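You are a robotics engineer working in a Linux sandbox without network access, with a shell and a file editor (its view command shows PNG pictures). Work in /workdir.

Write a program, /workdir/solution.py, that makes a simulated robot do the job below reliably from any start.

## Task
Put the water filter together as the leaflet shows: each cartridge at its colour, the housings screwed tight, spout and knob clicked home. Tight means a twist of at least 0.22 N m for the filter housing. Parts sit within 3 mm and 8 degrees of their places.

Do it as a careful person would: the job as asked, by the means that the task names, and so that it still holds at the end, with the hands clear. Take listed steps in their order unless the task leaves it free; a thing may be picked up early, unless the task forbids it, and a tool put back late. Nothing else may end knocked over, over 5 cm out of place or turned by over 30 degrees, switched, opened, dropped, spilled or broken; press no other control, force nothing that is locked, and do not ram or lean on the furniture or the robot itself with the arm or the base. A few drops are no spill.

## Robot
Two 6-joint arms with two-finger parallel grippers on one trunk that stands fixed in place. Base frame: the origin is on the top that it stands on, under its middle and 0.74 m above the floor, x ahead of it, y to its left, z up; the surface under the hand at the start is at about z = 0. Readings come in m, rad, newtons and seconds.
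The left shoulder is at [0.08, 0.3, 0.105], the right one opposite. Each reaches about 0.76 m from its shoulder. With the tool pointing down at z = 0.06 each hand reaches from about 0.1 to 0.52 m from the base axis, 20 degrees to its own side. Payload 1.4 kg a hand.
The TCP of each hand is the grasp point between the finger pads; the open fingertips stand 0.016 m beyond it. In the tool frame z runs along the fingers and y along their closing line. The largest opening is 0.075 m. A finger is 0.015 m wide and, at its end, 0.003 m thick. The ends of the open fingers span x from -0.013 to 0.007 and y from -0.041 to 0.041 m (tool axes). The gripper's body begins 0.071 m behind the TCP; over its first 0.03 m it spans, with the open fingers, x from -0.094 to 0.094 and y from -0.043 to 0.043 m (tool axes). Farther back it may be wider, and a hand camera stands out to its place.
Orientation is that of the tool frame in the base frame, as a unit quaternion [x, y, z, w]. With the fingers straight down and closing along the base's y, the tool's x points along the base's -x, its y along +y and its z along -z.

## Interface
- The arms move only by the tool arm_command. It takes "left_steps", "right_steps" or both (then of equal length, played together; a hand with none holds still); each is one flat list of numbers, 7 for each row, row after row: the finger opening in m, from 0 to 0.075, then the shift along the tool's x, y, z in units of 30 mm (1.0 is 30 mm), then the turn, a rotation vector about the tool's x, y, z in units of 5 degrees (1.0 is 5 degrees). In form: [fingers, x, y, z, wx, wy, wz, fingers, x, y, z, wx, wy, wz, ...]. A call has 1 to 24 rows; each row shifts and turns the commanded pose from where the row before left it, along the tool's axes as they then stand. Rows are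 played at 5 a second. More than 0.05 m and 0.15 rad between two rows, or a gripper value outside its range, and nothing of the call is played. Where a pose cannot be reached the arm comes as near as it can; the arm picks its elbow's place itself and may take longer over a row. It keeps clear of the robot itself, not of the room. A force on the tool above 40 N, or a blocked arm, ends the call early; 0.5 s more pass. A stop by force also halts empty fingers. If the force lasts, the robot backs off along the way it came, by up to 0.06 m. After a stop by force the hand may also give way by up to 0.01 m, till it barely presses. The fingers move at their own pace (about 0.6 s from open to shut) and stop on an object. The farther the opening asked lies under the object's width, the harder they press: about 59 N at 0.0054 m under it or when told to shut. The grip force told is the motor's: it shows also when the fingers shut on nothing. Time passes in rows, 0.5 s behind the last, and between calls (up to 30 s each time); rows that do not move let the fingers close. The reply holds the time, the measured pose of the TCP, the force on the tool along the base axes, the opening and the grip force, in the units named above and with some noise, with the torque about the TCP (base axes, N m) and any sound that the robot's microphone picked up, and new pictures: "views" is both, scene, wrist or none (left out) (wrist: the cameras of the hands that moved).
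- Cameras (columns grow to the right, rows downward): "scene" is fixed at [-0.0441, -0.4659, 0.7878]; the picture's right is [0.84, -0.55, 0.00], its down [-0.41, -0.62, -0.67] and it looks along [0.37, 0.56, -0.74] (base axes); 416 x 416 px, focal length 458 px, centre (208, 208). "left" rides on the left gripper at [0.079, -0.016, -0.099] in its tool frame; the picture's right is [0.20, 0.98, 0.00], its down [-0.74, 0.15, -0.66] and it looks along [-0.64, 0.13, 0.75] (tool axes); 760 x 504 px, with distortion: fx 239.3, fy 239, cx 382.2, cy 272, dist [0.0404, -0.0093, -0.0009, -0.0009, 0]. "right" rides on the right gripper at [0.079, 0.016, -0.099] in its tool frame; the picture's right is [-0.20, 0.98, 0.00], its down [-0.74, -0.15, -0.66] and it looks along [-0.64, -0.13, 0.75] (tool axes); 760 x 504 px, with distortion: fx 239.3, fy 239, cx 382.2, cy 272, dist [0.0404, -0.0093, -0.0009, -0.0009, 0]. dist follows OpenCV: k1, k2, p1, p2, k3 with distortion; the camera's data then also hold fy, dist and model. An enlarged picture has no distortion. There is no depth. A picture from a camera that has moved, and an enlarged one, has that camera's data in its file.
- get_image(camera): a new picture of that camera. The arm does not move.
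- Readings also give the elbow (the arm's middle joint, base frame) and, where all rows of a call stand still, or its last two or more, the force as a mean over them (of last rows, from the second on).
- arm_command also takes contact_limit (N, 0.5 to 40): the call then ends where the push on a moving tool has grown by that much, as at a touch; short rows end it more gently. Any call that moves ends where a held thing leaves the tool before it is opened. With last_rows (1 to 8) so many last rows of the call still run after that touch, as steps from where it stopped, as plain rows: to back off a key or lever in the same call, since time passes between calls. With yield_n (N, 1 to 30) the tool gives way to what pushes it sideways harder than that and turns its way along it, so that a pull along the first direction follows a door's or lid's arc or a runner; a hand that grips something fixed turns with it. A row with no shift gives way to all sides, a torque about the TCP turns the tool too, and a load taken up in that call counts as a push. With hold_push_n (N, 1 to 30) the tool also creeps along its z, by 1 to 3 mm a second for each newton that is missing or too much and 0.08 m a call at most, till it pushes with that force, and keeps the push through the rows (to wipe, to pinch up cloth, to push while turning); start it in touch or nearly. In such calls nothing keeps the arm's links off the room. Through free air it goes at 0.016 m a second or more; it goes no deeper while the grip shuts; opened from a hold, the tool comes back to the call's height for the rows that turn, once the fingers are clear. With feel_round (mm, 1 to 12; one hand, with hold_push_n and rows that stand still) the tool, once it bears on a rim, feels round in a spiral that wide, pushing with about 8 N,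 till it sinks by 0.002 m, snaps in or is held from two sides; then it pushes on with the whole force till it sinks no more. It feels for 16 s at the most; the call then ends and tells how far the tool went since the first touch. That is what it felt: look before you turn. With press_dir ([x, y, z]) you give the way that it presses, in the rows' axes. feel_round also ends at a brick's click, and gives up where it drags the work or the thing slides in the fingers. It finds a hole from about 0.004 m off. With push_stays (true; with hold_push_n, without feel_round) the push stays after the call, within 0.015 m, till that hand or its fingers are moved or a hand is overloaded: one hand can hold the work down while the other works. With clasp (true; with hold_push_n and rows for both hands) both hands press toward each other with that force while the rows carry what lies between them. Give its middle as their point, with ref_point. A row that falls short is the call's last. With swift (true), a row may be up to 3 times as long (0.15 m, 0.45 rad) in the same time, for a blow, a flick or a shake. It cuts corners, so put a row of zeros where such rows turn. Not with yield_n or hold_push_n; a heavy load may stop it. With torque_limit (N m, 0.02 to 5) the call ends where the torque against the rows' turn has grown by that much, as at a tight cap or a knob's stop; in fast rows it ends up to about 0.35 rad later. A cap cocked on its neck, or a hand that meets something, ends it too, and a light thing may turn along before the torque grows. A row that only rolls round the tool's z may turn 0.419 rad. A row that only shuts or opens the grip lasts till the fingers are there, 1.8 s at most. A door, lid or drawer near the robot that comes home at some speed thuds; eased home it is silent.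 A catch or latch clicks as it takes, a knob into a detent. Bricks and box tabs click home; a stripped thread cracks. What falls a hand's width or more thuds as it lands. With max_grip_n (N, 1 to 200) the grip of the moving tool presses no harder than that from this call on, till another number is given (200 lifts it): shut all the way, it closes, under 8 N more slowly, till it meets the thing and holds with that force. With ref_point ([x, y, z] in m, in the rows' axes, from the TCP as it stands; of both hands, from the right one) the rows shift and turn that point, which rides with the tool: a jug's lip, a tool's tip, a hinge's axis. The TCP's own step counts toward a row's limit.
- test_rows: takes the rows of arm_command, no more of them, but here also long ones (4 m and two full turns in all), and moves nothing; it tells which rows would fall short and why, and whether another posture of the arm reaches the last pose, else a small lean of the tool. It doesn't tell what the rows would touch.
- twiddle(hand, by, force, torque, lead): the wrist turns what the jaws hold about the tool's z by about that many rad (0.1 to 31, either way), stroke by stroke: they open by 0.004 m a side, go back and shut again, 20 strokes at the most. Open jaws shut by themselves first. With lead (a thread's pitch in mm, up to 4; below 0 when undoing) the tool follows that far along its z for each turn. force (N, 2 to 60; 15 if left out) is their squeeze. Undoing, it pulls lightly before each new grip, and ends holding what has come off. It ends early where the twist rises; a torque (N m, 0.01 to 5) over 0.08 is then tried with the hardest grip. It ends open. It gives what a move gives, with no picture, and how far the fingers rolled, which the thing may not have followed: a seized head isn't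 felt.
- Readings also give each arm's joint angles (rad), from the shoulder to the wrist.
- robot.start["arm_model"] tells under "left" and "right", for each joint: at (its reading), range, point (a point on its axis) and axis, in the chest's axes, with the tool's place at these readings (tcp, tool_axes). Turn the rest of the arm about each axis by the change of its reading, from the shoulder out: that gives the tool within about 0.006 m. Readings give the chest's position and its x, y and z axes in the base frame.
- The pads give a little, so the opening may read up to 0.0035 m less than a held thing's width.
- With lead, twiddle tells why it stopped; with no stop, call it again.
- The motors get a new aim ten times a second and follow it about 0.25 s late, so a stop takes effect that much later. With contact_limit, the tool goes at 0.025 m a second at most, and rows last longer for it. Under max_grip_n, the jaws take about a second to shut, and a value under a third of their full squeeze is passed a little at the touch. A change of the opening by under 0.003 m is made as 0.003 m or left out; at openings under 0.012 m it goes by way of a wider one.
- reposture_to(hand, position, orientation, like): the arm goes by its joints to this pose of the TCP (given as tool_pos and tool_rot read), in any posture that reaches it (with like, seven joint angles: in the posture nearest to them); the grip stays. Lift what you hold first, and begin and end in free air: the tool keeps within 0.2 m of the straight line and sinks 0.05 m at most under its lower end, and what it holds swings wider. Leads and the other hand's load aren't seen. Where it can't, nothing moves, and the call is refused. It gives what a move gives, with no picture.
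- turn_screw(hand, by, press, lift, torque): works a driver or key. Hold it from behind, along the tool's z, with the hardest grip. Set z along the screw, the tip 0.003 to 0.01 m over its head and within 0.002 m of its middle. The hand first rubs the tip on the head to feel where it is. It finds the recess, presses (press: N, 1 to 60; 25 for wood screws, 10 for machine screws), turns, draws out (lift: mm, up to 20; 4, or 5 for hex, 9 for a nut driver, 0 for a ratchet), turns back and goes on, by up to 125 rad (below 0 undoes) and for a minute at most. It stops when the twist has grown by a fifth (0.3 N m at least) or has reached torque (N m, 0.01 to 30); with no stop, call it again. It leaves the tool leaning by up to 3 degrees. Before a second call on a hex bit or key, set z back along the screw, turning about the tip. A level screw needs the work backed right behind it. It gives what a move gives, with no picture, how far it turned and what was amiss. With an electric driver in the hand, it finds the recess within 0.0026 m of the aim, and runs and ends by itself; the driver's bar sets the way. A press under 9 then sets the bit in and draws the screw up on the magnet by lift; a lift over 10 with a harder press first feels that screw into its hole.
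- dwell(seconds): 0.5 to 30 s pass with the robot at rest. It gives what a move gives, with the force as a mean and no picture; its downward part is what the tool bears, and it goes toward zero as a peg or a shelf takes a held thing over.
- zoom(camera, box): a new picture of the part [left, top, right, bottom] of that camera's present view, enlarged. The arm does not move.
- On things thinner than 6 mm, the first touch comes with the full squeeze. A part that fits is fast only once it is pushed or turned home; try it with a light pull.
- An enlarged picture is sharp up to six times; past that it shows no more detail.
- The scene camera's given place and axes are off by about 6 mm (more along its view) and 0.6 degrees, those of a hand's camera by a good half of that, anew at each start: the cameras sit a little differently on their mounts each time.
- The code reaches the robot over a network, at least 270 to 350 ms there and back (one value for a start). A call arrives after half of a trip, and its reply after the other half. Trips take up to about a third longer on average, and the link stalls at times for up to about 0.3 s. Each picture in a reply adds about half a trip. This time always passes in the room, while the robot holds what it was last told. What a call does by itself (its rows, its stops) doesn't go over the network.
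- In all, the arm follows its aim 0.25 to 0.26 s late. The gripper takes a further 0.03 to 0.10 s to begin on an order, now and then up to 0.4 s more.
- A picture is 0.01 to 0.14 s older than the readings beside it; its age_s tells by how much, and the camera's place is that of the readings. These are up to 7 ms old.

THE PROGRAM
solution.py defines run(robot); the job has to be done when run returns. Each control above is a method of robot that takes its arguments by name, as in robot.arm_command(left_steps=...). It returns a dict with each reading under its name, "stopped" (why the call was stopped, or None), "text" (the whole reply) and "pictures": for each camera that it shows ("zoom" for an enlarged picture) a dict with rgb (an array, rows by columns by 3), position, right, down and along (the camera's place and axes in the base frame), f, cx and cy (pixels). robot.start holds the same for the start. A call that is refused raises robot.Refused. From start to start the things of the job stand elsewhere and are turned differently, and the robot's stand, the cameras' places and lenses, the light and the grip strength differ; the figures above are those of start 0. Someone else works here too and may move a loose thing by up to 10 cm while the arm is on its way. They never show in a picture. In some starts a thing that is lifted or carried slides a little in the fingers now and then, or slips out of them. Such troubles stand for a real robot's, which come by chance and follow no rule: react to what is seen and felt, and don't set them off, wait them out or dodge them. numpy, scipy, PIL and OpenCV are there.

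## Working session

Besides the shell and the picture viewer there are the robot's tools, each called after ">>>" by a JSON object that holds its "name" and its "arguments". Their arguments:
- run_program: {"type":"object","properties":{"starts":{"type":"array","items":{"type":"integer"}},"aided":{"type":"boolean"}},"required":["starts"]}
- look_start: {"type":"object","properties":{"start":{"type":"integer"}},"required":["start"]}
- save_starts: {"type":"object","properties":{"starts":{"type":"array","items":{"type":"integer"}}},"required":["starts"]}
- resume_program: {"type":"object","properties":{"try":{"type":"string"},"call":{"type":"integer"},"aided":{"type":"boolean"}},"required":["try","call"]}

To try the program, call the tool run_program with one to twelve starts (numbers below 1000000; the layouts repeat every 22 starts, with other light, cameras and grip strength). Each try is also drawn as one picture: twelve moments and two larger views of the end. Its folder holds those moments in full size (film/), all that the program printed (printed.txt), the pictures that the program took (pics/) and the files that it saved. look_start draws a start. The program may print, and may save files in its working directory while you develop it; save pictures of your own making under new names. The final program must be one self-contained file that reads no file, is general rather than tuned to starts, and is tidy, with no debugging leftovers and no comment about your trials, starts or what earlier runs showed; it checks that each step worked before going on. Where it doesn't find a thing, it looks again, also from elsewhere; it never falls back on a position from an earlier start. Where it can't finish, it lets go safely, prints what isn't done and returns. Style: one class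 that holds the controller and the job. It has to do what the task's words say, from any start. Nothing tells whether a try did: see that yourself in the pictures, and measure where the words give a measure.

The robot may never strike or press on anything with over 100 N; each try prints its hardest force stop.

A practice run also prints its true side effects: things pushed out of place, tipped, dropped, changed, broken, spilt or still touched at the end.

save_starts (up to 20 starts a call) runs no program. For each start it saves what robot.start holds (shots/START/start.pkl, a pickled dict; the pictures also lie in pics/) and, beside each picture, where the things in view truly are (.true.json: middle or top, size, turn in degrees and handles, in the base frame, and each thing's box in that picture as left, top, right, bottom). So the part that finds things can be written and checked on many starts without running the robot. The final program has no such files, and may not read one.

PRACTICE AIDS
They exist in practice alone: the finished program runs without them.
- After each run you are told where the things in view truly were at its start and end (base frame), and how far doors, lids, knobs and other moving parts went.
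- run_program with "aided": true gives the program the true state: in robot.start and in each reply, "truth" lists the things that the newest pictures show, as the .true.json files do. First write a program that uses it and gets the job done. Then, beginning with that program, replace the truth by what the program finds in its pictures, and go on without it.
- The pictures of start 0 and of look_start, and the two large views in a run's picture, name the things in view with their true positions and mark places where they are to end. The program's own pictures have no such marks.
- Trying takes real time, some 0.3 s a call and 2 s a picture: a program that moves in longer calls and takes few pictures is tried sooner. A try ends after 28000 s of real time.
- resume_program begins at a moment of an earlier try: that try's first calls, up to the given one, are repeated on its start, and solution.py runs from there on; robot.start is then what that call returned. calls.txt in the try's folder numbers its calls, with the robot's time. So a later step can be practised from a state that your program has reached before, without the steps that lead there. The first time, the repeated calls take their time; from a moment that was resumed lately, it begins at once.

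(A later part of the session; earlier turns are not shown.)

```bash
cd /workdir/dev; cat src/40_product.py src/50_finding.py src/55_grips.py
```

```text
# ---------------------------------------------------------------- the filter and its parts

BASE_TOP, BOARD_TOP = 0.0455, 0.01
BASE = box((0, 0, (BOARD_TOP + BASE_TOP) / 2), (0.05, 0.165, (BASE_TOP - BOARD_TOP) / 2))
BOARD = box((0.0743, -0.0003, BOARD_TOP / 2), (0.165, 0.36, BOARD_TOP / 2))
TABLE = box((0, 0, -0.5), (2, 2, 0.5))
LEAFLET = box((0.443, 0, 0.072), (0.1, 0.3, 0.2), turn(Y, 0.52))
WALLS = [box((0.95, 0, 0), (0.5, 2, 2)), box((0, 1.3, 0), (2, 0.5, 2)), box((0, -1.285, 0), (2, 0.5, 2))]
CLUTTER = box((0.05, 0, 0), (0.4, 0.775, 0.125))            # the layer over the table in which loose parts may turn up
NECKS = np.array([(0, y, BASE_TOP) for y in (0.12, 0.038, -0.044)])
LABELS = NECKS - 0.0387 * X
NECK_TOP, SPIGOT_TOP = 0.0615, 0.08
STEM, STEM_TOP = np.array([-0.026, -0.114, BASE_TOP]), 0.06
SOCKET, SOCKET_TOP = np.array([0.02, -0.138, BASE_TOP]), 0.063
HOLDER, HOLDER_TOP = np.array([0.15, -0.16, BOARD_TOP]), 0.028
RAIL_TOP = 0.019
RAILS = [box((0.135, y + side, 0.0145), (0.031, 0.002, 0.0045)) for y in (0.195, 0.103, 0.011) for side in (-0.0135, 0.0135)]


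def post(foot, top, radius):
    return rod(foot, (foot[0], foot[1], top), radius)


FITTINGS = [post(neck, top, radius) for neck in NECKS for top, radius in ((NECK_TOP, 0.022), (SPIGOT_TOP, 0.006))] \
    + [post(STEM, STEM_TOP, 0.004), post(SOCKET, SOCKET_TOP, 0.012), post(HOLDER, HOLDER_TOP, 0.011)] + RAILS

FLOORS = [BOARD] + [box((0.135, y, 0.0145), (0.031, 0.016, 0.0045)) for y in (0.195, 0.103, 0.011)] + [BASE]

# Tints: the direction of a colour in the log ratios of red and blue to green, and its least strength.
TINTS = {'yellow': (0.2, -0.98, 0.25), 'red': (0.96, -0.29, 0.4), 'blue': (-0.75, 0.66, 0.12), 'teal': (-0.99, -0.1, 0.4)}
CARTRIDGE_COLOURS = ('black', 'yellow', 'red')
COLOURS = ['unseen', 'plain', 'dusky', 'black', 'chrome', *TINTS]
HUES = {'yellow': np.array([0.5, 0.5, -1]), 'red': np.array([1, -0.5, -0.5]), 'black': -LIGHT,
        'blue': np.array([-1, 0, 1]), 'teal': np.array([-1, 0.7, 0.3]), 'chrome': ANY}
SPOUT_LINE = np.array([(0, 0, z) for z in np.arange(0.056, 0.112, 0.008)]
                      + [(0.032 - 0.032 * math.cos(a), 0, 0.1165 + 0.032 * math.sin(a)) for a in np.linspace(0, 2.9, 12)])


def probes(inside, outside):
    """Points that should and should not show a part's colour, with weights.

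    Their coordinates (mm) run across the line of sight, toward the eye, toward the rim that outlines the
    top, and along the axis.
    """
    return np.vstack([np.c_[np.array(points) / 1000, np.full(len(points), weight / len(points))]
                      for points, weight in ((inside, 1), (outside, -1.5))])


def solid_probes(radius, length, rows):
    def outline(r, beyond):
        sides = [(side * r, 0, 0, z) for side in (-1, 1) for z in np.linspace(0.1, 0.9, rows) * length]
        return sides + [(r * math.sin(a), 0, way * r * math.cos(a), z) for a in (-0.8, 0, 0.8)
                        for way, z in ((1, length + beyond), (-1, -beyond))]

    return probes(outline(0.75 * radius, -3) + [(0, 0, 0, length / 2)], outline(radius + 4, 2))


def round_kind(name, radius, length, **details):
    skin = [(*(radius * out + z * Z), 0) for z in np.linspace(0, length, 2 + int(length / 0.02)) for out in spokes(12)]
    return Record(name=name, radius=radius, length=length, solids=[rod(ORIGIN, length * Z, radius)],
                  skin=np.array(skin), **details)


# A part is gripped at one of the heights on its axis, or that far aside of it, with the tool tilted against
# it by one of the tilts (degrees), and pinched so far beyond the TCP. On its way down to its seat it is
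# measured anew at each of the stops.
SEAL = round_kind(
    'seal', 0.0275, 0.004, width=0.005, heights=(0.0015,), asides=(-0.025, 0.025), tilts=(0, 10, 20),
    pinch=0.013, squeeze=15, stops=(0.019, 0.003, 0),
    probes=probes(np.c_[25 * spokes(16), [2] * 16], np.c_[np.vstack([17 * spokes(8), 34 * spokes(8)]), [2] * 16]))
CARTRIDGE = round_kind(
    'cartridge', 0.0172, 0.09, width=0.0345, heights=(0.076, 0.06, 0.045), asides=(0,), tilts=range(-90, 91, 15),
    pinch=0.003, squeeze=35, stops=(0.024, 0.022),
    probes=probes([(x, y, 0, z) for x, y in ((-12, 12), (0, 17), (12, 12)) for z in (14, 35, 55, 76)],
                  [(x, 0, 0, z) for x in (-22, 22) for z in (20, 45, 70)]
                  + [(x, 16, 0, z) for x in (-8, 8) for z in (3, 87)] + [(0, 0, 13, 90), (0, 0, -13, 0)]))
HOUSING = round_kind(
    'housing', 0.0268, 0.112, width=0.052, heights=(0.1, 0.075, 0.056, 0.025), asides=(0,), tilts=range(-90, 91, 15),
    pinch=0.002, squeeze=40, stops=(0.099, 0.08, 0.008, 0.005), probes=solid_probes(27, 112, 4))
KNOB = round_kind(
    'knob', 0.0127, 0.022, width=0.025, heights=(0.013,), asides=(0,), tilts=range(-90, 91, 15),
    pinch=0.008, squeeze=45, stops=(0.015, 0.013), probes=solid_probes(13, 22, 2))
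SPOUT = Record(
    name='spout', radius=0.007, length=0.153, width=0.008, heights=(0.11, 0.1, 0.085), asides=(0,),
    tilts=range(-80, 81, 20), pinch=0.002, squeeze=200, stops=(0.02, 0.018),
    solids=[rod(ORIGIN, 0.05 * Z, 0.009), rod(0.05 * Z, SPOUT_LINE[7], 0.0045)]
    + [rod(a, 2 * b - a, 0.0055) for a, b in zip(SPOUT_LINE[7::2], SPOUT_LINE[8::2])],
    skin=np.array([(0, 0, z, 0.009) for z in (0.009, 0.022, 0.035, 0.048)] + [(*p, 0.006) for p in SPOUT_LINE]),
    probes=probes([(0, 0, 0, z) for z in (6, 20, 30, 40)] + [(x, 0, 0, z) for x, _, z in 1000 * SPOUT_LINE[1::2]],
                  [(x, 0, 0, z) for x in (-11, 11) for z in (6, 60, 80, 100, 120)] + [(0, 0, 0, -10), (0, 0, 0, 150)]
                  + [(32, 0, 0, 137), (32, 0, 0, 160), (52, 0, 0, 122), (75, 0, 0, 126)]))
THREAD = 0.0095                                             # how far a housing sinks as it is screwed on
SNAP = 0.002                                                # and the spout as it clicks
TIGHT = 0.22                                                # N m


def leaflet_steps(label_colours):
    """Each step: the kind and colour of its part, the seat where the part is let go, and its home under that."""
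    def step(kind, colour, place, height, sink=0.0, heading=0.0):
        home = frame((*place[:2], height), turn(Z, heading))
        return Record(kind=kind, colour=colour, home=home, seat=shifted(home, sink * Z), part=None, tries=0)

    return [step(SEAL, 'black', neck, BASE_TOP, 0.019) for neck in NECKS] \
        + [step(CARTRIDGE, colour, neck, NECK_TOP) for neck, colour in zip(NECKS, label_colours)] \
        + [step(HOUSING, 'blue', neck, 0.0495, THREAD) for neck in NECKS] \
        + [step(KNOB, 'teal', STEM, 0.049), step(SPOUT, 'chrome', SOCKET, 0.046, SNAP, -math.pi / 2)]


def rim_edges(eye, radius, height, way, rounding, colour, side=1):
    """The outline of a round part's rounded rim at the end that faces this way; side -1 for the rim of a hole."""
    rim = circle(height * Z - way * rounding, radius - side * rounding, 32, colour)
    out = side * rim[:, 6:9]
    normal = unit(np.cross(rim[:, 3:6], eye - rim[:, :3]))
    normal *= np.sign(dot(normal, out + way))[:, None]
    return edge_rows(rim[:, :3] + rounding * normal, rim[:, 3:6], normal, colour, (dot(normal, out) > 0) & (normal @ way > 0))


def band_edges(eye, radius, ends, colour, roundings=(None, None), count=10):
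    """The outline of a stretch of a round part. An end with no rounding only borders on the next stretch."""
    low, high = ends[0] * Z, ends[1] * Z
    sides = [grazing(low, high, radius, eye, sign * np.cross(Z, eye)) for sign in (1, -1)]
    rows = [line(low + radius * out, high + radius * out, count, out, colour, norm(eye[:2]) > 1.2 * radius) for out in sides]
    for end, way, rounding in zip(ends, (-Z, Z), roundings):
        if rounding is None:
            rim = circle(end * Z, radius, 32, colour)
            rows.append(edge_rows(rim[:, :3], rim[:, 3:6], way, colour, dot(rim[:, 6:9], unit(eye - rim[:, :3])) > 0.2))
        else:
            rows.append(rim_edges(eye, radius, end, way, rounding, colour))
    return np.vstack(rows)


def part_edges(part, eye):
    """The edges that the part shows to an eye, both in the part's frame."""
    kind, colour = part.kind, HUES[part.colour]
    if kind is SEAL:
        return np.vstack([rim_edges(eye, radius, height, way, 0.001, colour, side)
                          for radius, side in ((0.0275, 1), (0.0225, -1)) for height, way in ((0, -Z), (0.004, Z))])
    if kind is CARTRIDGE:
        bores = [circle(z * Z, 0.0063, 12, -LIGHT, way * unit(eye - z * Z)[2] > 0.35) for z, way in ((0, -1), (0.09, 1))]
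        rims = [rim_edges(eye, 0.0177, z, way * Z, 0.0005, ANY)[::2] for z, way in ((0, -1), (0.09, 1))]
        return np.vstack([band_edges(eye, 0.0172, (0.0075, 0.0825), colour, count=16)] + bores + rims)
    if kind is HOUSING:
        rows = np.vstack([band_edges(eye, 0.0264, (0.094, 0.112), colour, (None, 0.003), 4),
                          band_edges(eye, 0.0268, (0, 0.016), colour, (0, None), 3)])
        inner = (rows[:, 2] > 0.015) & (rows[:, 2] < 0.095) & (abs(rows[:, 8]) == 1)
        rows[inner, 9:] = ANY
        rows[inner & (rows[:, 8] * (eye[2] - rows[:, 2]) > 0), :2] *= 0.865       # seen through the clear wall
        tube = band_edges(eye, 0.0255, (0.022, 0.088), ANY, count=8)
        return np.vstack([rows, tube[abs(tube[:, 5]) > 0.5]])
    if kind is KNOB:
        return band_edges(eye, 0.0127, (0, 0.022), colour, (0.0005, 0.003), 5)
    rows = [band_edges(eye, 0.009, (0.015, 0.047), ANY, count=8), rim_edges(eye, 0.005, 0, -Z, 0.001, ANY)[::2]]
    for a, b in zip(SPOUT_LINE, SPOUT_LINE[1:]):
        for sign in (1, -1):
            out = grazing(a, b, 0.0045, eye, sign * np.cross(b - a, eye - a))
            rows.append(line(a + 0.0045 * out, b + 0.0045 * out, 2, out, ANY, abs(unit(b - a) @ unit(eye - a)) < 0.9))
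    return np.vstack(rows)


def station_edges(eye, rough=False):
    """Edges of base, board and labels. A rough search leaves out the edge that the leaflet stands near."""
    board = slab_outline(BOARD, 0.003, 0.025, eye, 0.016, -LIGHT)
    rows = [slab_outline(BASE, 0.0059, 0.008, eye, 0.008, LIGHT), board[~(rough & (board[:, 0] > 0.225))]]
    for neck, label in zip(NECKS, LABELS):
        for side in (1, -1):
            long_side, short_side = label + side * 0.0054 * X, label + side * 0.0199 * Y
            rows.append(line(long_side - 0.017 * Y, long_side + 0.017 * Y, 8, side * X, INK))
            rows.append(line(short_side - 0.004 * X, short_side + 0.004 * X, 4, side * Y, INK))
        rows.append(circle(neck + (SPIGOT_TOP - BASE_TOP) * Z, 0.003, 8, -LIGHT))
    return np.vstack(rows)



# ---------------------------------------------------------------- finding parts

def colour_map(view):
    """For each pixel the index in COLOURS of what it looks like."""
    pixels = view.image[::4, ::4].reshape(-1, 3)
    white = pixels[np.argsort(pixels.sum(1))[int(0.78 * len(pixels)):int(0.96 * len(pixels))]].mean(0)
    logs = np.log(view.image / white + 0.05).astype(np.float32)
    redness, blueness, light = logs[..., 0] - logs[..., 1], logs[..., 2] - logs[..., 1], logs.mean(-1)
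    around, ground = (cv2.morphologyEx(light, how, np.ones((17, 17), np.uint8)) for how in (cv2.MORPH_CLOSE, cv2.MORPH_OPEN))
    colours = np.where(light < -0.95, COLOURS.index('dusky'), COLOURS.index('plain')).astype(np.uint8)
    colours[light > ground + 0.17] = COLOURS.index('chrome')
    colours[light < np.clip(around - 0.3, -1.4, -0.95)] = COLOURS.index('black')
    for name, (red, blue, least) in TINTS.items():
        strength = red * redness + blue * blueness - 1.5 * np.maximum(abs(blue * redness - red * blueness) - 0.04, 0)
        colours[strength > least + 0.3 * (light < -1.5)] = COLOURS.index(name)
    return colours * view.free


def read_labels(views):
    """The colours of the three labels on the base."""
    points = LABELS[:, None] + np.linspace(-0.012, 0.012, 5)[:, None] * Y
    seen = np.hstack([sample(view.colours, project(view, points), cv2.INTER_NEAREST) for view in views])
    return max(permutations(CARTRIDGE_COLOURS),
               key=lambda order: sum(np.sum(row == COLOURS.index(colour)) for row, colour in zip(seen, order)))


def silhouette(view, solids):
    """The pixels that these solids cover."""
    covered = np.zeros_like(view.free)
    for solid in solids:
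        rim = spokes(12) if solid.round else grid((-1, 1), (-1, 1), [0])
        points = apply(solid.pose, np.vstack([rim + z * Z for z in np.linspace(-1, 1, 5)]) * solid.half)
        pixels = project(view, points[(points - view.pose[:3, 3]) @ view.pose[:3, 2] > 0.01])
        if len(pixels) > 2:
            cv2.fillConvexPoly(covered, cv2.convexHull(np.rint(pixels).astype(np.int32)), 1)
    return cv2.dilate(covered, np.ones((3, 3), np.uint8)) > 0


def likeness(view, colour, explained):
    """1 where the view shows this colour, -1 where it shows bare room, about 0 where it tells nothing."""
    values = {'unseen': 0, 'plain': -1, 'chrome': -1, 'dusky': 0.2 if colour == 'black' else -1, colour: 1}
    like = np.float32([values.get(name, -0.2) for name in COLOURS])[view.colours]
    like[silhouette(view, view.solids) & ((like < 0) | (colour in ('black', 'chrome')))] = 0
    like[silhouette(view, explained) & (like > 0)] = 0
    return like


def probe_points(kind, poses, eye):
    """The kind's probes as they lie, for this eye, on a part at each of these poses."""
    axis, to_eye = poses[:, :3, 2], eye - middle_of(kind, poses)
    across = poses[:, :3, 0] if kind is SPOUT else unit(np.cross(axis, to_eye))
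    front = np.cross(across, axis)
    rim = front * np.where(dot(axis, to_eye) > 0, -1, 1)[:, None]
    return kind.probes[:, :4] @ np.stack([across, front, rim, axis], 1) + poses[:, None, :3, 3]


def match(kind, poses, views, likes, solids=None):
    """How many views' worth of evidence there is for a part at each pose, and how many could tell."""
    score, telling, weights = 0.0, 0.0, kind.probes[:, 4]
    for view, like in zip(views, likes):
        points = probe_points(kind, poses, view.pose[:3, 3])
        values = sample(like, project(view, points))
        if solids is not None:
            values *= ~hidden(view.pose[:3, 3], points.reshape(-1, 3), solids).reshape(values.shape)
        if kind is CARTRIDGE:                               # seen end on, it shows only a white cap
            values *= abs(dot(poses[:, :3, 2], unit(view.pose[:3, 3] - middle_of(kind, poses))))[:, None] < 0.9
        score = score + np.where(weights > 0, values, np.maximum(values, 0)) @ weights
        telling = telling + abs(values) @ np.maximum(weights, 0)
    return score, telling


def floor_under(points):
    heights = np.zeros(points.shape[:-1])
    for slab in FLOORS:
        over = np.all(abs(points[..., :2] - slab.pose[:2, 3]) < slab.half[:2], -1)
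        heights = np.where(over, slab.pose[2, 3] + slab.half[2], heights)
    return heights


def posed(kind, middles, axes):
    return frame(middles - kind.length / 2 * axes[..., 2], axes)


def middle_of(kind, pose):
    return pose[..., :3, 3] + kind.length / 2 * pose[..., :3, 2]


def table_spots(step):
    low, high = CLUTTER.pose[:3, 3] - CLUTTER.half, CLUTTER.pose[:3, 3] + CLUTTER.half
    spots = grid(np.arange(low[0] + step / 2, high[0], step), np.arange(low[1] + step / 2, high[1], step), [0])
    spots[:, 2] = floor_under(spots)
    return spots[distance(spots, [LEAFLET]) > 0]


def likely_poses(kind, views, likes):
    """Standing and lying poses at the spots where the views show the most of the part's colour."""
    spots = table_spots(0.003 if kind in (SEAL, SPOUT) else kind.radius / 4)
    standing, lying = np.eye(3)[None], turn(Z, WAYS[:12]) @ turn(Y, math.pi / 2)
    if kind is SPOUT:
        lying = np.vstack([turn(Z, np.arange(48) * math.tau / 48) @ turn(X, side * 1.615) for side in (1, -1)])
    poses = []
    for height, axes in [(kind.length / 2, standing)] * (kind is not SPOUT) + [(kind.radius, lying)] * (kind is not SEAL):
        points = (spots + height * Z)[:, None] + (0.025 * spokes(5) if kind is SEAL else ORIGIN[None])
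        shown = sum(np.maximum(sample(like, project(view, points)), -0.5).mean(1) for view, like in zip(views, likes))
        best = np.argsort(-shown)[:400]
        poses.append(posed(kind, (spots[best] + height * Z)[:, None], axes).reshape(-1, 4, 4))
    return np.vstack(poses)


def best_near(kind, pose, pivot, spread, views, likes, random):
    """The pose that matches the views best, within about this spread along and about the pivot's axes."""
    def poses(steps):
        return pivot @ frame(steps[..., :3] * spread[:3], turn(steps[..., 3:] * spread[3:])) @ inverse(pivot) @ pose

    step, width = np.zeros(6), np.ones(6)
    for _ in range(5):
        steps = step + width * random.normal(size=(200, 6))
        best = steps[np.argsort(0.01 * norm(steps) ** 2 - match(kind, poses(steps), views, likes)[0])[:20]]
        step, width = best.mean(0), 0.8 * best.std(0) + 0.2 * width
    return poses(step)


def flipped(kind, pose):
    return pose @ frame(kind.length * Z, turn(X, math.pi))


def at_rest(kind, pose):
    """The pose made to stand or lie flat on what is under it, or None if it is far from doing so."""
    middle, axis = middle_of(kind, pose), pose[:3, 2]
    for ideal, height, slack in ((np.sign(axis[2]) * Z, kind.length / 2, 0.3), (unit(axis * [1, 1, 0]), kind.radius, 0.04)):
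        place = middle * [1, 1, 0] + (floor_under(middle) + height) * Z
        if norm(ideal - axis) < slack and norm(place - middle) < 0.006 and kind is not SPOUT:
            return posed(kind, place, aligned(axis, ideal) @ pose[:3, :3])
    return None


def end_vote(part, view, solids):
    """Above 0 if the view bears out which end of the part is the open one: only the closed end looks smooth."""
    kind, vote = part.kind, 0.0
    face = np.vstack([ring / 4 * spokes(4 * ring) for ring in (1, 2, 3, 4)])
    x, y = face[:, :2].T
    smooth = np.c_[x * 0 + 1, x, y, x * x, x * y, y * y]
    for end, way in ((0, -1), (kind.length, 1)):
        points = apply(part.pose, face * (kind.radius - 0.0075) + end * Z)
        to_eye = view.pose[:3, 3] - points.mean(0)
        facing = way * unit(to_eye) @ part.pose[:3, 2]
        pixels = facing * 1.7 * kind.radius * view.focal[0] / norm(to_eye)
        if 0.42 < facing < 0.88 and pixels > 14 and in_sight(view, points, solids).all():
            logs = np.log(sample(view.image, project(view, points)) + 10)
            rough = norm(np.std(logs - smooth @ np.linalg.lstsq(smooth, logs, rcond=None)[0], 0))
            vote -= way * np.clip(math.log(rough / 0.08) / 0.4, -1, 1) * min(pixels / 25, 1)
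    return vote


# ---------------------------------------------------------------- grips

BACK_OFF = 0.05


def backed(tool, by=BACK_OFF):
    return tool @ frame(-by * Z)


def grips_on(part):
    """The tool's poses in the part's frame: a row for each grip, of the ways round the part that come to the same.

    A part that lies awkwardly may also be taken from its lower end's side and, at worst, with the very fingertips.
    """
    kind, tools = part.kind, []
    tilts = [*kind.tilts, *range(105, 256, 15)] if part.awkward and kind in (HOUSING, KNOB) else kind.tilts
    ends = (0.007, kind.length - 0.007) if kind in (CARTRIDGE, HOUSING) else ()
    depths = [(kind.pinch, kind.heights), (max(kind.pinch, 0.011), kind.heights + ends)]
    for pinch, heights in depths[:max(part.awkward, 1)]:
        height, aside, tilt = grid(heights, kind.asides, np.radians(tilts)).T
        tools.append(frame(np.c_[0 * aside, aside, height], tool_axes(0, tilt)) @ frame((-0.001, 0, -pinch)))
    grips = frame(ORIGIN, turn(Z, WAYS)) @ np.vstack(tools)[:, None]
    grips = grips[:, ::2].reshape(-1, 1, 4, 4) if kind is SPOUT else grips
    if kind is SEAL:
        return grips
    balls = hand_balls(1, kind.width + 0.016)
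    gaps = [distance(apply(backed(grips[:, 0], by), balls[:, :3]), kind.solids) - balls[:, 3] for by in (0, 0.02, 0.04)]
    return grips[np.min(gaps, (0, 2)) > 0.004]


def seating_quality(kind, grips):
    """How well a part is seen, guided and pushed onto its seat with these grips."""
    tilt = np.degrees(np.arctan2(-grips[..., 2, 0], -grips[..., 2, 2]))
    if kind is KNOB or kind is SEAL:
        return np.interp(tilt, (-90, -45, -15, 0, 20, 45, 90), (0.02, 0.2, 0.8, 1, 1, 0.5, 0.02))
    return np.interp(tilt, (-90, -45, -15, 0, 15, 40, 60, 90), (0.02, 0.15, 0.3, 0.75, 1, 1, 0.55, 0.05))


def lift_off(kind, pose):
    """How far straight up a part at this pose has to go to be free."""
    return kind.stops[0] + 0.01 if floor_under(pose[:3, 3]) > 0.04 and pose[2, 2] > 0.9 else 0.03


def near(pose, seat, off, lean=0.12):
    """Whether a part's lower end and its axis are within so much (m, rad) of the seat's."""
    return pose is not None and norm(pose[:3, 3] - seat[:3, 3]) < off and norm(pose[:3, 2] - seat[:3, 2]) < lean
```

```bash
cd /workdir/dev; cat src/60_motion.py src/70_looking.py
```

```text
# ---------------------------------------------------------------- the job

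def tool_steps(q):
    """The tool's shift and turn from each of these joint angles to the next, in its own axes."""
    tools = links(q)[:, 6]
    steps = inverse(tools[:-1]) @ tools[1:]
    return np.c_[steps[:, :3, 3], Rotation.from_matrix(steps[:, :3, :3]).as_rotvec()]


def between(a, b, speed=1.0):
    """Readings for the rows of a joint move from a to b, eased at both ends."""
    steps = tool_steps(np.linspace(a, b, 9))
    count = int(8 * max(norm(steps[:, :3]).max() / 0.032, norm(steps[:, 3:]).max() / 0.09) / speed) + 1
    paces = np.r_[0.4, np.ones(count), 0.4] if count > 1 else np.ones(2)
    return a + np.cumsum(paces / paces.sum())[:, None] * (b - a)


def effort(a, b):
    return norm((a - b) * [1.2, 1.2, 1, 0.6, 0.5, 0.35])


class FilterAssembly:
    """Calibrates the arms on the filter base, finds the parts and fits them in the leaflet's order."""

    def __init__(self, robot):
        self.robot = robot
        self.random = np.random.default_rng(0)
        self.arms = [new_arm('left'), new_arm('right')]
        self.steps = leaflet_steps(CARTRIDGE_COLOURS)
        self.parts = [Record(kind=step.kind, colour=step.colour, pose=None, last_place=None, vote=0, fast=False,
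                             turned=None, attempts=0, awkward=0) for step in self.steps[::-1]]
        self.last_goal = None
        self.clicked = False
        self.station = np.eye(4)
        self.scene_pose = None
        self.reply = None
        self.note(robot.start)
        for arm in self.arms:
            self.forget_aim(arm)

    # ------------------------------------------------------------ moving

    def note(self, reply):
        self.reply = reply
        self.clicked |= 'snap' in str(reply.get('heard'))
        for arm in self.arms:
            told = frame(reply[f'{arm.name}_tool_pos'], Rotation.from_quat(reply[f'{arm.name}_tool_rot']).as_matrix())
            arm.q = joint_angles(inverse(arm.told_foot) @ told)[0]
            arm.width = reply[f'{arm.name}_opening']
            self.follow_hand(arm)

    @staticmethod
    def follow_hand(arm):
        if arm.held is not None:
            arm.held.pose = tool_pose(arm) @ arm.in_hand

    @staticmethod
    def forget_aim(arm):
        arm.aim, arm.slack = arm.q.copy(), np.array([-FRICTION, FRICTION])

    def send(self, arm, aims, **options):
        """Takes the commanded pose through those of these joint angles. Tells whether all rows ran."""
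        aims = np.vstack([arm.aim, aims])
        while len(long := np.flatnonzero(np.any(norm(tool_steps(aims).reshape(-1, 2, 3)) > (0.045, 0.14), 1))):
            aims = np.insert(aims, long + 1, (aims[long] + aims[long + 1]) / 2, 0)
        rows = np.insert(tool_steps(aims) / np.repeat((0.03, math.radians(5)), 3), 0, arm.opening, 1)
        for batch in np.array_split(rows, math.ceil(len(rows) / 24)):
            self.note(self.robot.arm_command(views='none', **{f'{arm.name}_steps': batch.ravel().tolist()}, **options))
            if self.reply['stopped'] or 'out of reach' in self.reply['text']:
                for halted in self.arms if self.reply['stopped'] else [arm]:
                    self.forget_aim(halted)
                self.note(self.robot.dwell(seconds=1))
                self.check_hold(arm)
                return False
        arm.aim = aims[-1]
        self.check_hold(arm)
        return True

    def check_hold(self, arm):
        part = arm.held
        if part is not None and arm.width < 0.7 * part.kind.width:
            arm.held = None
            self.lose(part)
            raise RuntimeError(f'the {part.kind.name} slipped out of the fingers')

    def play(self, arm, path, touching=False):
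        """Moves through these readings, aiming ahead of them by the friction of each joint.

        Moves that touch nothing also teach how large that friction is. If such a move ends far off,
        the commanded pose lay elsewhere than was reckoned: it is reckoned anew and the rest is made up.
        """
        lag, way, aims = np.clip(arm.aim - arm.q, *arm.slack), arm.way, [arm.aim]
        start = arm.q
        for step, q in zip(np.diff(np.vstack([start, path]), axis=0), path):
            lag, way = np.clip(lag + 10 * step, *arm.slack), np.clip(way + step / BACKLASH, -1, 1)
            aims.append(q + lag)
        ran = self.send(arm, np.array(aims[1:] + aims[-1:]))
        off = np.max(norm(tool_steps(np.array([arm.q, path[-1]])).reshape(2, 3)) / (0.01, 0.05)) if ran else math.inf
        arm.way = way if off < 2 and len(path) > 3 else np.clip(arm.way + (arm.q - start) / BACKLASH, -1, 1)
        if ran and not touching and off > 1 and norm(self.reply[f'{arm.name}_force']) < 9:
            self.forget_aim(arm)
            arm.aim += np.clip(lag, *arm.slack)
            return self.play(arm, between(arm.q, path[-1], 0.3), touching=True)
        if not touching and off < 1:
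            for side, sign in enumerate((-1, 1)):
                slid = (lag == arm.slack[side]) & (sign * (arm.q - start) > 0.0015)
                change = 0.3 * slid * (np.clip(arm.aim - arm.q, -4 * FRICTION, 4 * FRICTION) - lag)
                arm.slack[side] += change
                arm.slack[1 - side] += change / 2
            drift = 0.15 * arm.slack.mean(0) * (arm.held is None)
            arm.aim, arm.slack = arm.aim - drift, np.sort(arm.slack - drift, axis=0)
        return off < 2

    def straight(self, arm, goal, step=0.008, touching=False):
        """Moves the tool along a straight line."""
        start = tool_pose(arm)
        whole = step_between(start, goal)
        count = int(max(norm(whole[:3]) / step, norm(whole[3:]) / 0.06)) + 1
        tools = nudged(start, whole * np.linspace(0, 1, count + 1)[1:, None])
        path, room = readings_for(arm, tools)
        for _ in range(3):
            path, room = readings_for(arm, tools, np.clip(arm.way + (path - arm.q) / BACKLASH, -1, 1))
        if room.min() < -0.1:
            raise RuntimeError('out of reach')
        return self.play(arm, np.clip(path, LOWEST + 0.015, HIGHEST - 0.015), touching)

    def settle(self, arm, goal, within=0.0009, point=ORIGIN):
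        """Corrects the tool's pose till this point of the tool frame is where it belongs."""
        for _ in range(5):
            if norm(apply(tool_pose(arm), point[None]) - apply(goal, point[None]))[0] < within:
                break
            self.straight(arm, goal)

    def grip(self, arm, opening, force=200, rows=2):
        arm.opening = float(np.clip(opening, 0, WIDEST))
        self.send(arm, np.tile(arm.aim, (rows, 1)), max_grip_n=force)
        return arm.width

    # ------------------------------------------------------------ finding a way

    def robot_feet(self, grown=0.0):
        """The feet of the arms and of the camera stand. The arms refuse to come near them, hence the growth."""
        feet = [rod(a.foot[:3, 3], a.foot[:3, 3] + 0.16 * Z, 0.05 + grown) for a in self.arms]
        plates = [box(a.foot[:3, 3] - 0.01 * X, np.add((0.038, 0.105, 0.008), np.multiply(grown, (1, 1, 5))))
                  for a in self.arms]
        return feet + plates + placed(inverse(self.station), [rod(ORIGIN, 0.12 * Z, 0.055)])

    def part_solids(self, apart=None):
        return [solid for part in self.parts if part.pose is not None and part is not apart
                for solid in placed(part.pose, part.kind.solids)]

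    def obstacles(self, arm, apart, other_at):
        """All that the arm has to keep off, but for one part, with the other arm at these readings."""
        unplaced = [post(HOLDER - 0.02 * Y, 0.165, 0.05)] * any(part.kind is SPOUT for part in self.lost())
        return [TABLE, BOARD, BASE, LEAFLET] + WALLS + FITTINGS + self.robot_feet(0.011) + self.part_solids(apart) \
            + unplaced + arm_solids(self.other(arm), other_at)

    def other(self, arm):
        return self.arms[arm is self.arms[0]]

    @staticmethod
    def clearance(arm, q, solids, balls):
        frames = true_links(arm, q)
        points = apply(frames[..., 6, :, :], balls[:, :3])
        hand = (distance(points, solids, 0.065) - balls[:, 3]).min(-1)
        in_upper_arm = apply(inverse(frames[..., 1, :, :]), points)
        own = (distance(in_upper_arm, [rod(ORIGIN, 0.28 * Z, 0.055)]) - balls[:, 3]).min(-1)
        return np.minimum.reduce([hand, own, distance(link_balls(frames), solids).min(-1) - 0.048])

    @staticmethod
    def carried_balls(arm):
        balls = hand_balls(arm.side, max(arm.opening, arm.width))
        if arm.held is None:
            return balls
        skin = arm.held.kind.skin
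        return np.vstack([balls, np.c_[apply(arm.in_hand, skin[:, :3]), skin[:, 3]]])

    def route(self, arm, goal, room, climb):
        """Readings to pass on the way to the goal, keeping this much room where its ends allow.

        Since things may have been moved, it also rises over all of them, at least as steeply as the climb.
        """
        balls, ends = self.carried_balls(arm), np.array([arm.q, goal])
        groups = [(solids, slope, self.clearance(arm, ends, solids, balls))
                  for solids, slope in ((self.obstacles(arm, arm.held, self.other(arm).q), 0.1), ([CLUTTER], climb)) if slope]
        tips = tool_pose(arm, ends)[:, :3, 3]

        def advance(a, b):
            """The stretch from a toward b that is free, and whether it gets there."""
            q = np.linspace(a, b, 3 + int(effort(a, b) / 0.03))
            away = norm(tool_pose(arm, q)[:, None, :3, 3] - tips)
            free = np.all([self.clearance(arm, q, solids, balls) > np.minimum(room, (gaps - 0.002 + slope * away).min(1))
                           for solids, slope, gaps in groups], 0)
            return (q, True) if free[1:].all() else (q[:max(np.argmin(free[1:]), 1)], False)

        def shortened(stops):
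            for _ in range(40):
                way = np.vstack([np.linspace(a, b, 4, endpoint=False) for a, b in zip(stops, stops[1:])] + [goal])
                i, k = np.sort(self.random.choice(len(way), 2, replace=False))
                i, k = (i // 4 * 4, (k + 3) // 4 * 4) if self.random.random() < 0.7 else (i, k)
                shorter = stops[:(i + 3) // 4] + [way[i], way[k]] + stops[k // 4 + 1:]
                costs = [sum(effort(a, b) + 0.2 for a, b in zip(s, s[1:])) for s in (shorter, stops)]
                if costs[0] < costs[1] - 0.01 and advance(way[i], way[k])[1]:
                    stops = shorter
            return stops

        if advance(*ends)[1]:
            return [goal]
        trees = [[[end]] for end in ends]
        for attempt in range(250):
            spread = self.random.uniform(0.1, 0.7) * (self.random.normal(size=6) * 0.7 - [0, 0.5, 0.2, 0, 0, 0])
            target = np.clip(arm.q + self.random.uniform(-0.1, 1.1) * (goal - arm.q) + spread, LOWEST + 0.08, HIGHEST - 0.08)
            if readings_for(arm, tool_pose(arm, target))[1] < 0.04:
                continue
            for tree in trees[::1 if attempt % 2 else -1]:
                branch = min(tree, key=lambda stops: effort(stops[-1], target))
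                stretch, there = advance(branch[-1], target)
                target = stretch[-1]
                tree.append(branch + [target] * (len(stretch) > 1))
            if there:
                return shortened(trees[0][-1] + trees[1][-1][-2::-1])[1:]
        return None

    def travel(self, arm, goal):
        self.last_goal = arm, goal
        demands = [(0.02, 0.5), (0.02, 0.1), (0.01, 0.1)] + [(0.01, 0)] * (not self.lost())
        stops = next(filter(None, (self.route(arm, goal, *demand) for demand in demands)), None)
        if stops is None:
            raise RuntimeError('no free way')
        speed = 1.0 if arm.held is None else 0.7
        if not self.play(arm, np.vstack([between(a, b, speed) for a, b in zip([arm.q] + stops, stops)])):
            raise RuntimeError('stopped on the way')

    def rest(self, arm):
        """Readings with the hand raised and swung as far aside as there is room."""
        q = np.array([(swing * arm.side, -0.4, -0.3, 1.3, 0, 0) for swing in (0.7, 0.5, 0.3, 0.1, -0.1)])
        room = distance(tool_pose(arm, q)[:, :3, 3], WALLS, 0.2)
        return q[np.argmax(room)]

    def park(self, arm):
        if effort(arm.q, self.rest(arm)) > 0.1:
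            self.travel(arm, self.rest(arm))

    # ------------------------------------------------------------ looking

    def fit_camera(self, view, doubt, reaches):
        """Corrects the view's pose by the edges of the base and the board."""
        solids = self.part_solids()

        def evidence(pose, reach):
            view.pose = pose
            edges = station_edges(pose[:3, 3], reach > 7)
            on_base = edges[:, 2] > 0.0101
            seen = in_sight(view, edges[:, :3], solids) & (on_base | ~hidden(pose[:3, 3], edges[:, :3], [BASE]))
            return [(view, edges[seen])]

        prior = view.pose
        span = 3 * math.sqrt(np.diag(doubt)[3:].max()) + 3 * math.sqrt(np.diag(doubt)[:3].max())
        start = prior
        for width, step in ((3, 0.02), (1.5, 0.007)):
            if span > 4 * step:
                angles = np.arange(-min(span, 0.15), min(span, 0.15) + 1e-6, step)
                moves = start @ frame(ORIGIN, turn(grid(angles, angles, angles))) @ inverse(start)
                edges = evidence(start, 8)[0][1][::2]
                start = inverse(best_move(view, edges, moves, width)) @ start if len(edges) else start
                span = 0.029
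        fit = fit_pose(start, prior, doubt, evidence, reaches, -1)
        fit.sound = fit.good >= (40 if reaches[0] > 7 else 15) and fit.share > 0.5
        view.pose = fit.pose if fit.sound else prior
        return fit

    def hand_view(self, arm):
        view = new_view(self.robot.get_image(camera=arm.name)['pictures'][arm.name])
        view.q = joint_angles(inverse(arm.told_foot) @ view.pose @ inverse(arm.told_mount))[0]
        view.way, view.solids = arm.way, arm_solids(self.other(arm)) + arm_solids(arm)[:1] + self.robot_feet()
        view.pose = arm.mount
        mask_hand(view, arm.width)
        return view

    def look(self, arm):
        """A picture of the arm's camera. Where it shows the base, it improves the arm's calibration."""
        view = self.hand_view(arm)
        view.pose, by_error, by_joint = camera_model(arm, view.q, view.way)
        doubt = by_error @ arm.doubt @ by_error.T + 2 * model_scatter(by_joint)
        view.fit = self.fit_camera(view, doubt, (12, 12, 8, 5, 3, 2, 2) if len(arm.sightings) < 5 else (7, 5, 3, 2, 2))
        if view.fit.sound:
            arm.sightings.append(Record(q=view.q, way=view.way, pose=view.pose, weight=view.fit.weight, pull=view.fit.pull))
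            calibrate(arm)
        view.pose, view.tool = camera_model(arm, view.q, view.way, True)[0], true_links(arm, view.q, view.way)[6]
        view.colours = colour_map(view)
        self.follow_hand(arm)
        return view

    def look_scene(self):
        view = new_view(self.robot.get_image(camera='scene')['pictures']['scene'])
        view.pose = view.pose if self.scene_pose is None else self.scene_pose
        view.solids = arm_solids(self.arms[0]) + arm_solids(self.arms[1]) + self.robot_feet()
        view.colours = colour_map(view)
        return view

    def find_station(self):
        """Finds the filter base in the scene picture; from then on places count from it."""
        view = self.look_scene()
        told = view.pose
        edges = station_edges(told[:3, 3] - 0.3 * X)[::4]
        spots = grid(np.arange(0.12, 0.5, 0.006), np.arange(-0.3, 0.36, 0.006), [0], np.arange(-0.3, 0.31, 0.05))
        station = best_move(view, edges, frame(spots[:, :3], turn(Z, spots[:, 3])), 2.5)
        view.pose, view.solids = inverse(station) @ told, placed(inverse(station), view.solids)
        doubt = np.diag([0.015] * 3 + [0.008, 0.008, 0.02]) ** 2
        view.pose = self.fit_camera(view, doubt, (8, 6, 4, 3)).pose
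        slide = best_move(view, station_edges(view.pose[:3, 3]), frame(np.arange(-0.2, 0.2, 0.002)[:, None] * Y), 1.5)
        view.pose, view.solids = inverse(slide) @ view.pose, placed(inverse(slide), view.solids)
        fit = self.fit_camera(view, doubt / 4, (5, 4, 3, 2, 2))
        if not fit.sound:
            return False
        level = told @ inverse(view.pose)
        self.station = frame(level[:3, 3] * [1, 1, 0], turn(Z, math.atan2(level[1, 0], level[0, 0])))
        self.scene_pose = view.pose
        for arm in self.arms:
            arm.foot = inverse(self.station) @ arm.told_foot
        return True

    def vantages(self, arm, target, nearest, farthest):
        """Free readings from which the hand's camera sees the target at such a distance, and the camera's poses."""
        q = self.random.uniform((-1.45, -1.0, -1.1, -0.2, -0.9, -1.5), (1.45, 0.9, 0.9, 1.42, 0.9, 1.5), (30000, 6))
        cameras = true_foot(arm) @ links(q)[:, 6] @ arm.mount
        seen = apply(inverse(cameras), target[None])[:, 0]
        x, y = (seen[:, :2] / np.maximum(seen[:, 2:], 1e-6)).T
        q = q[(abs(x) < 0.6) & (y > -0.8) & (y < -0.3) & (norm(seen) > nearest) & (norm(seen) < farthest)
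              & (cameras[:, 2, 3] < 0.42)][:900]
        q = q[readings_for(arm, tool_pose(arm, q))[1] > 0.1]
        solids = self.obstacles(arm, arm.held, self.rest(self.other(arm))) + [CLUTTER] * bool(self.lost())
        q = q[self.clearance(arm, q, solids, self.carried_balls(arm)) > 0.025][:250]
        return q, tool_pose(arm, q) @ arm.mount

    def calibrate_arm(self, arm):
        """Looks at the base from postures that tell the most about the arm. Gives the views."""
        arm.sightings, arm.errors, arm.doubt = [], ERROR_MEAN, np.diag(ERROR_SPREAD ** 2)
        marks = grid((-0.05, 0.05), np.linspace(-0.165, 0.165, 5), [BASE_TOP])
        q, cameras = self.vantages(arm, BASE.pose[:3, 3] + 0.03 * arm.side * Y, 0.22, 0.48)
        local = apply(inverse(cameras), marks)
        x, y = (local[..., i] / np.maximum(local[..., 2], 1e-3) for i in (0, 1))
        worth = np.mean(((abs(x) < 1.3) & (y > -1.0) & (y < -0.2)) * np.minimum(1, 0.3 / norm(local)), 1)
        views, left = [], list(range(len(q)))
        while left and len(arm.sightings) < 7 and len(views) < 14:
            gains = []
            for i in left:
                by_error = camera_model(arm, q[i], np.sign(q[i] - arm.q))[1] / np.array([0.001] * 3 + [0.003] * 3)[:, None]
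                news = np.linalg.slogdet(np.eye(6) + by_error @ arm.doubt @ by_error.T)[1]
                gains.append((news if arm.sightings else 0) + 8 * worth[i] - 0.5 * effort(arm.q, q[i]))
            self.travel(arm, q[left.pop(int(np.argmax(gains)))])
            views.append(self.look(arm))
            if len(views) == 1:
                arm.mount = fit_mount(arm, views).pose
                calibrate(arm)
        mount = fit_mount(arm, views)
        if len(arm.sightings) < 5 or mount.share < 0.7:
            raise RuntimeError(f'the {arm.name} camera could not be calibrated')
        arm.mount = mount.pose
        calibrate(arm)
        views = [view for view in views if view.fit.sound]
        for view, seen in zip(views, arm.sightings):
            view.pose = seen.pose
        return views

    def open_up(self):
        """Finds the base and raises the arms. If they hid the base, it is sought again."""
        found = self.find_station()
        for arm in self.arms:
            self.play(arm, between(arm.q, arm.q + [0, -0.3, 0, -0.1, 0, 0], 0.7))
            self.play(arm, between(arm.q, self.rest(arm) * [found, 1, 1, 1, 1, 1]))
        if not (found or self.find_station()):
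            raise RuntimeError('the filter base is not in sight')

    def prepare(self):
        """Calibrates both arms, reads the labels and finds the parts."""
        views = []
        for arm in self.arms:
            self.park(self.other(arm))
            views += self.calibrate_arm(arm)
        self.park(self.arms[1])
        self.steps = leaflet_steps(read_labels(views))
        self.locate_lost(views + [self.look_scene()])
```

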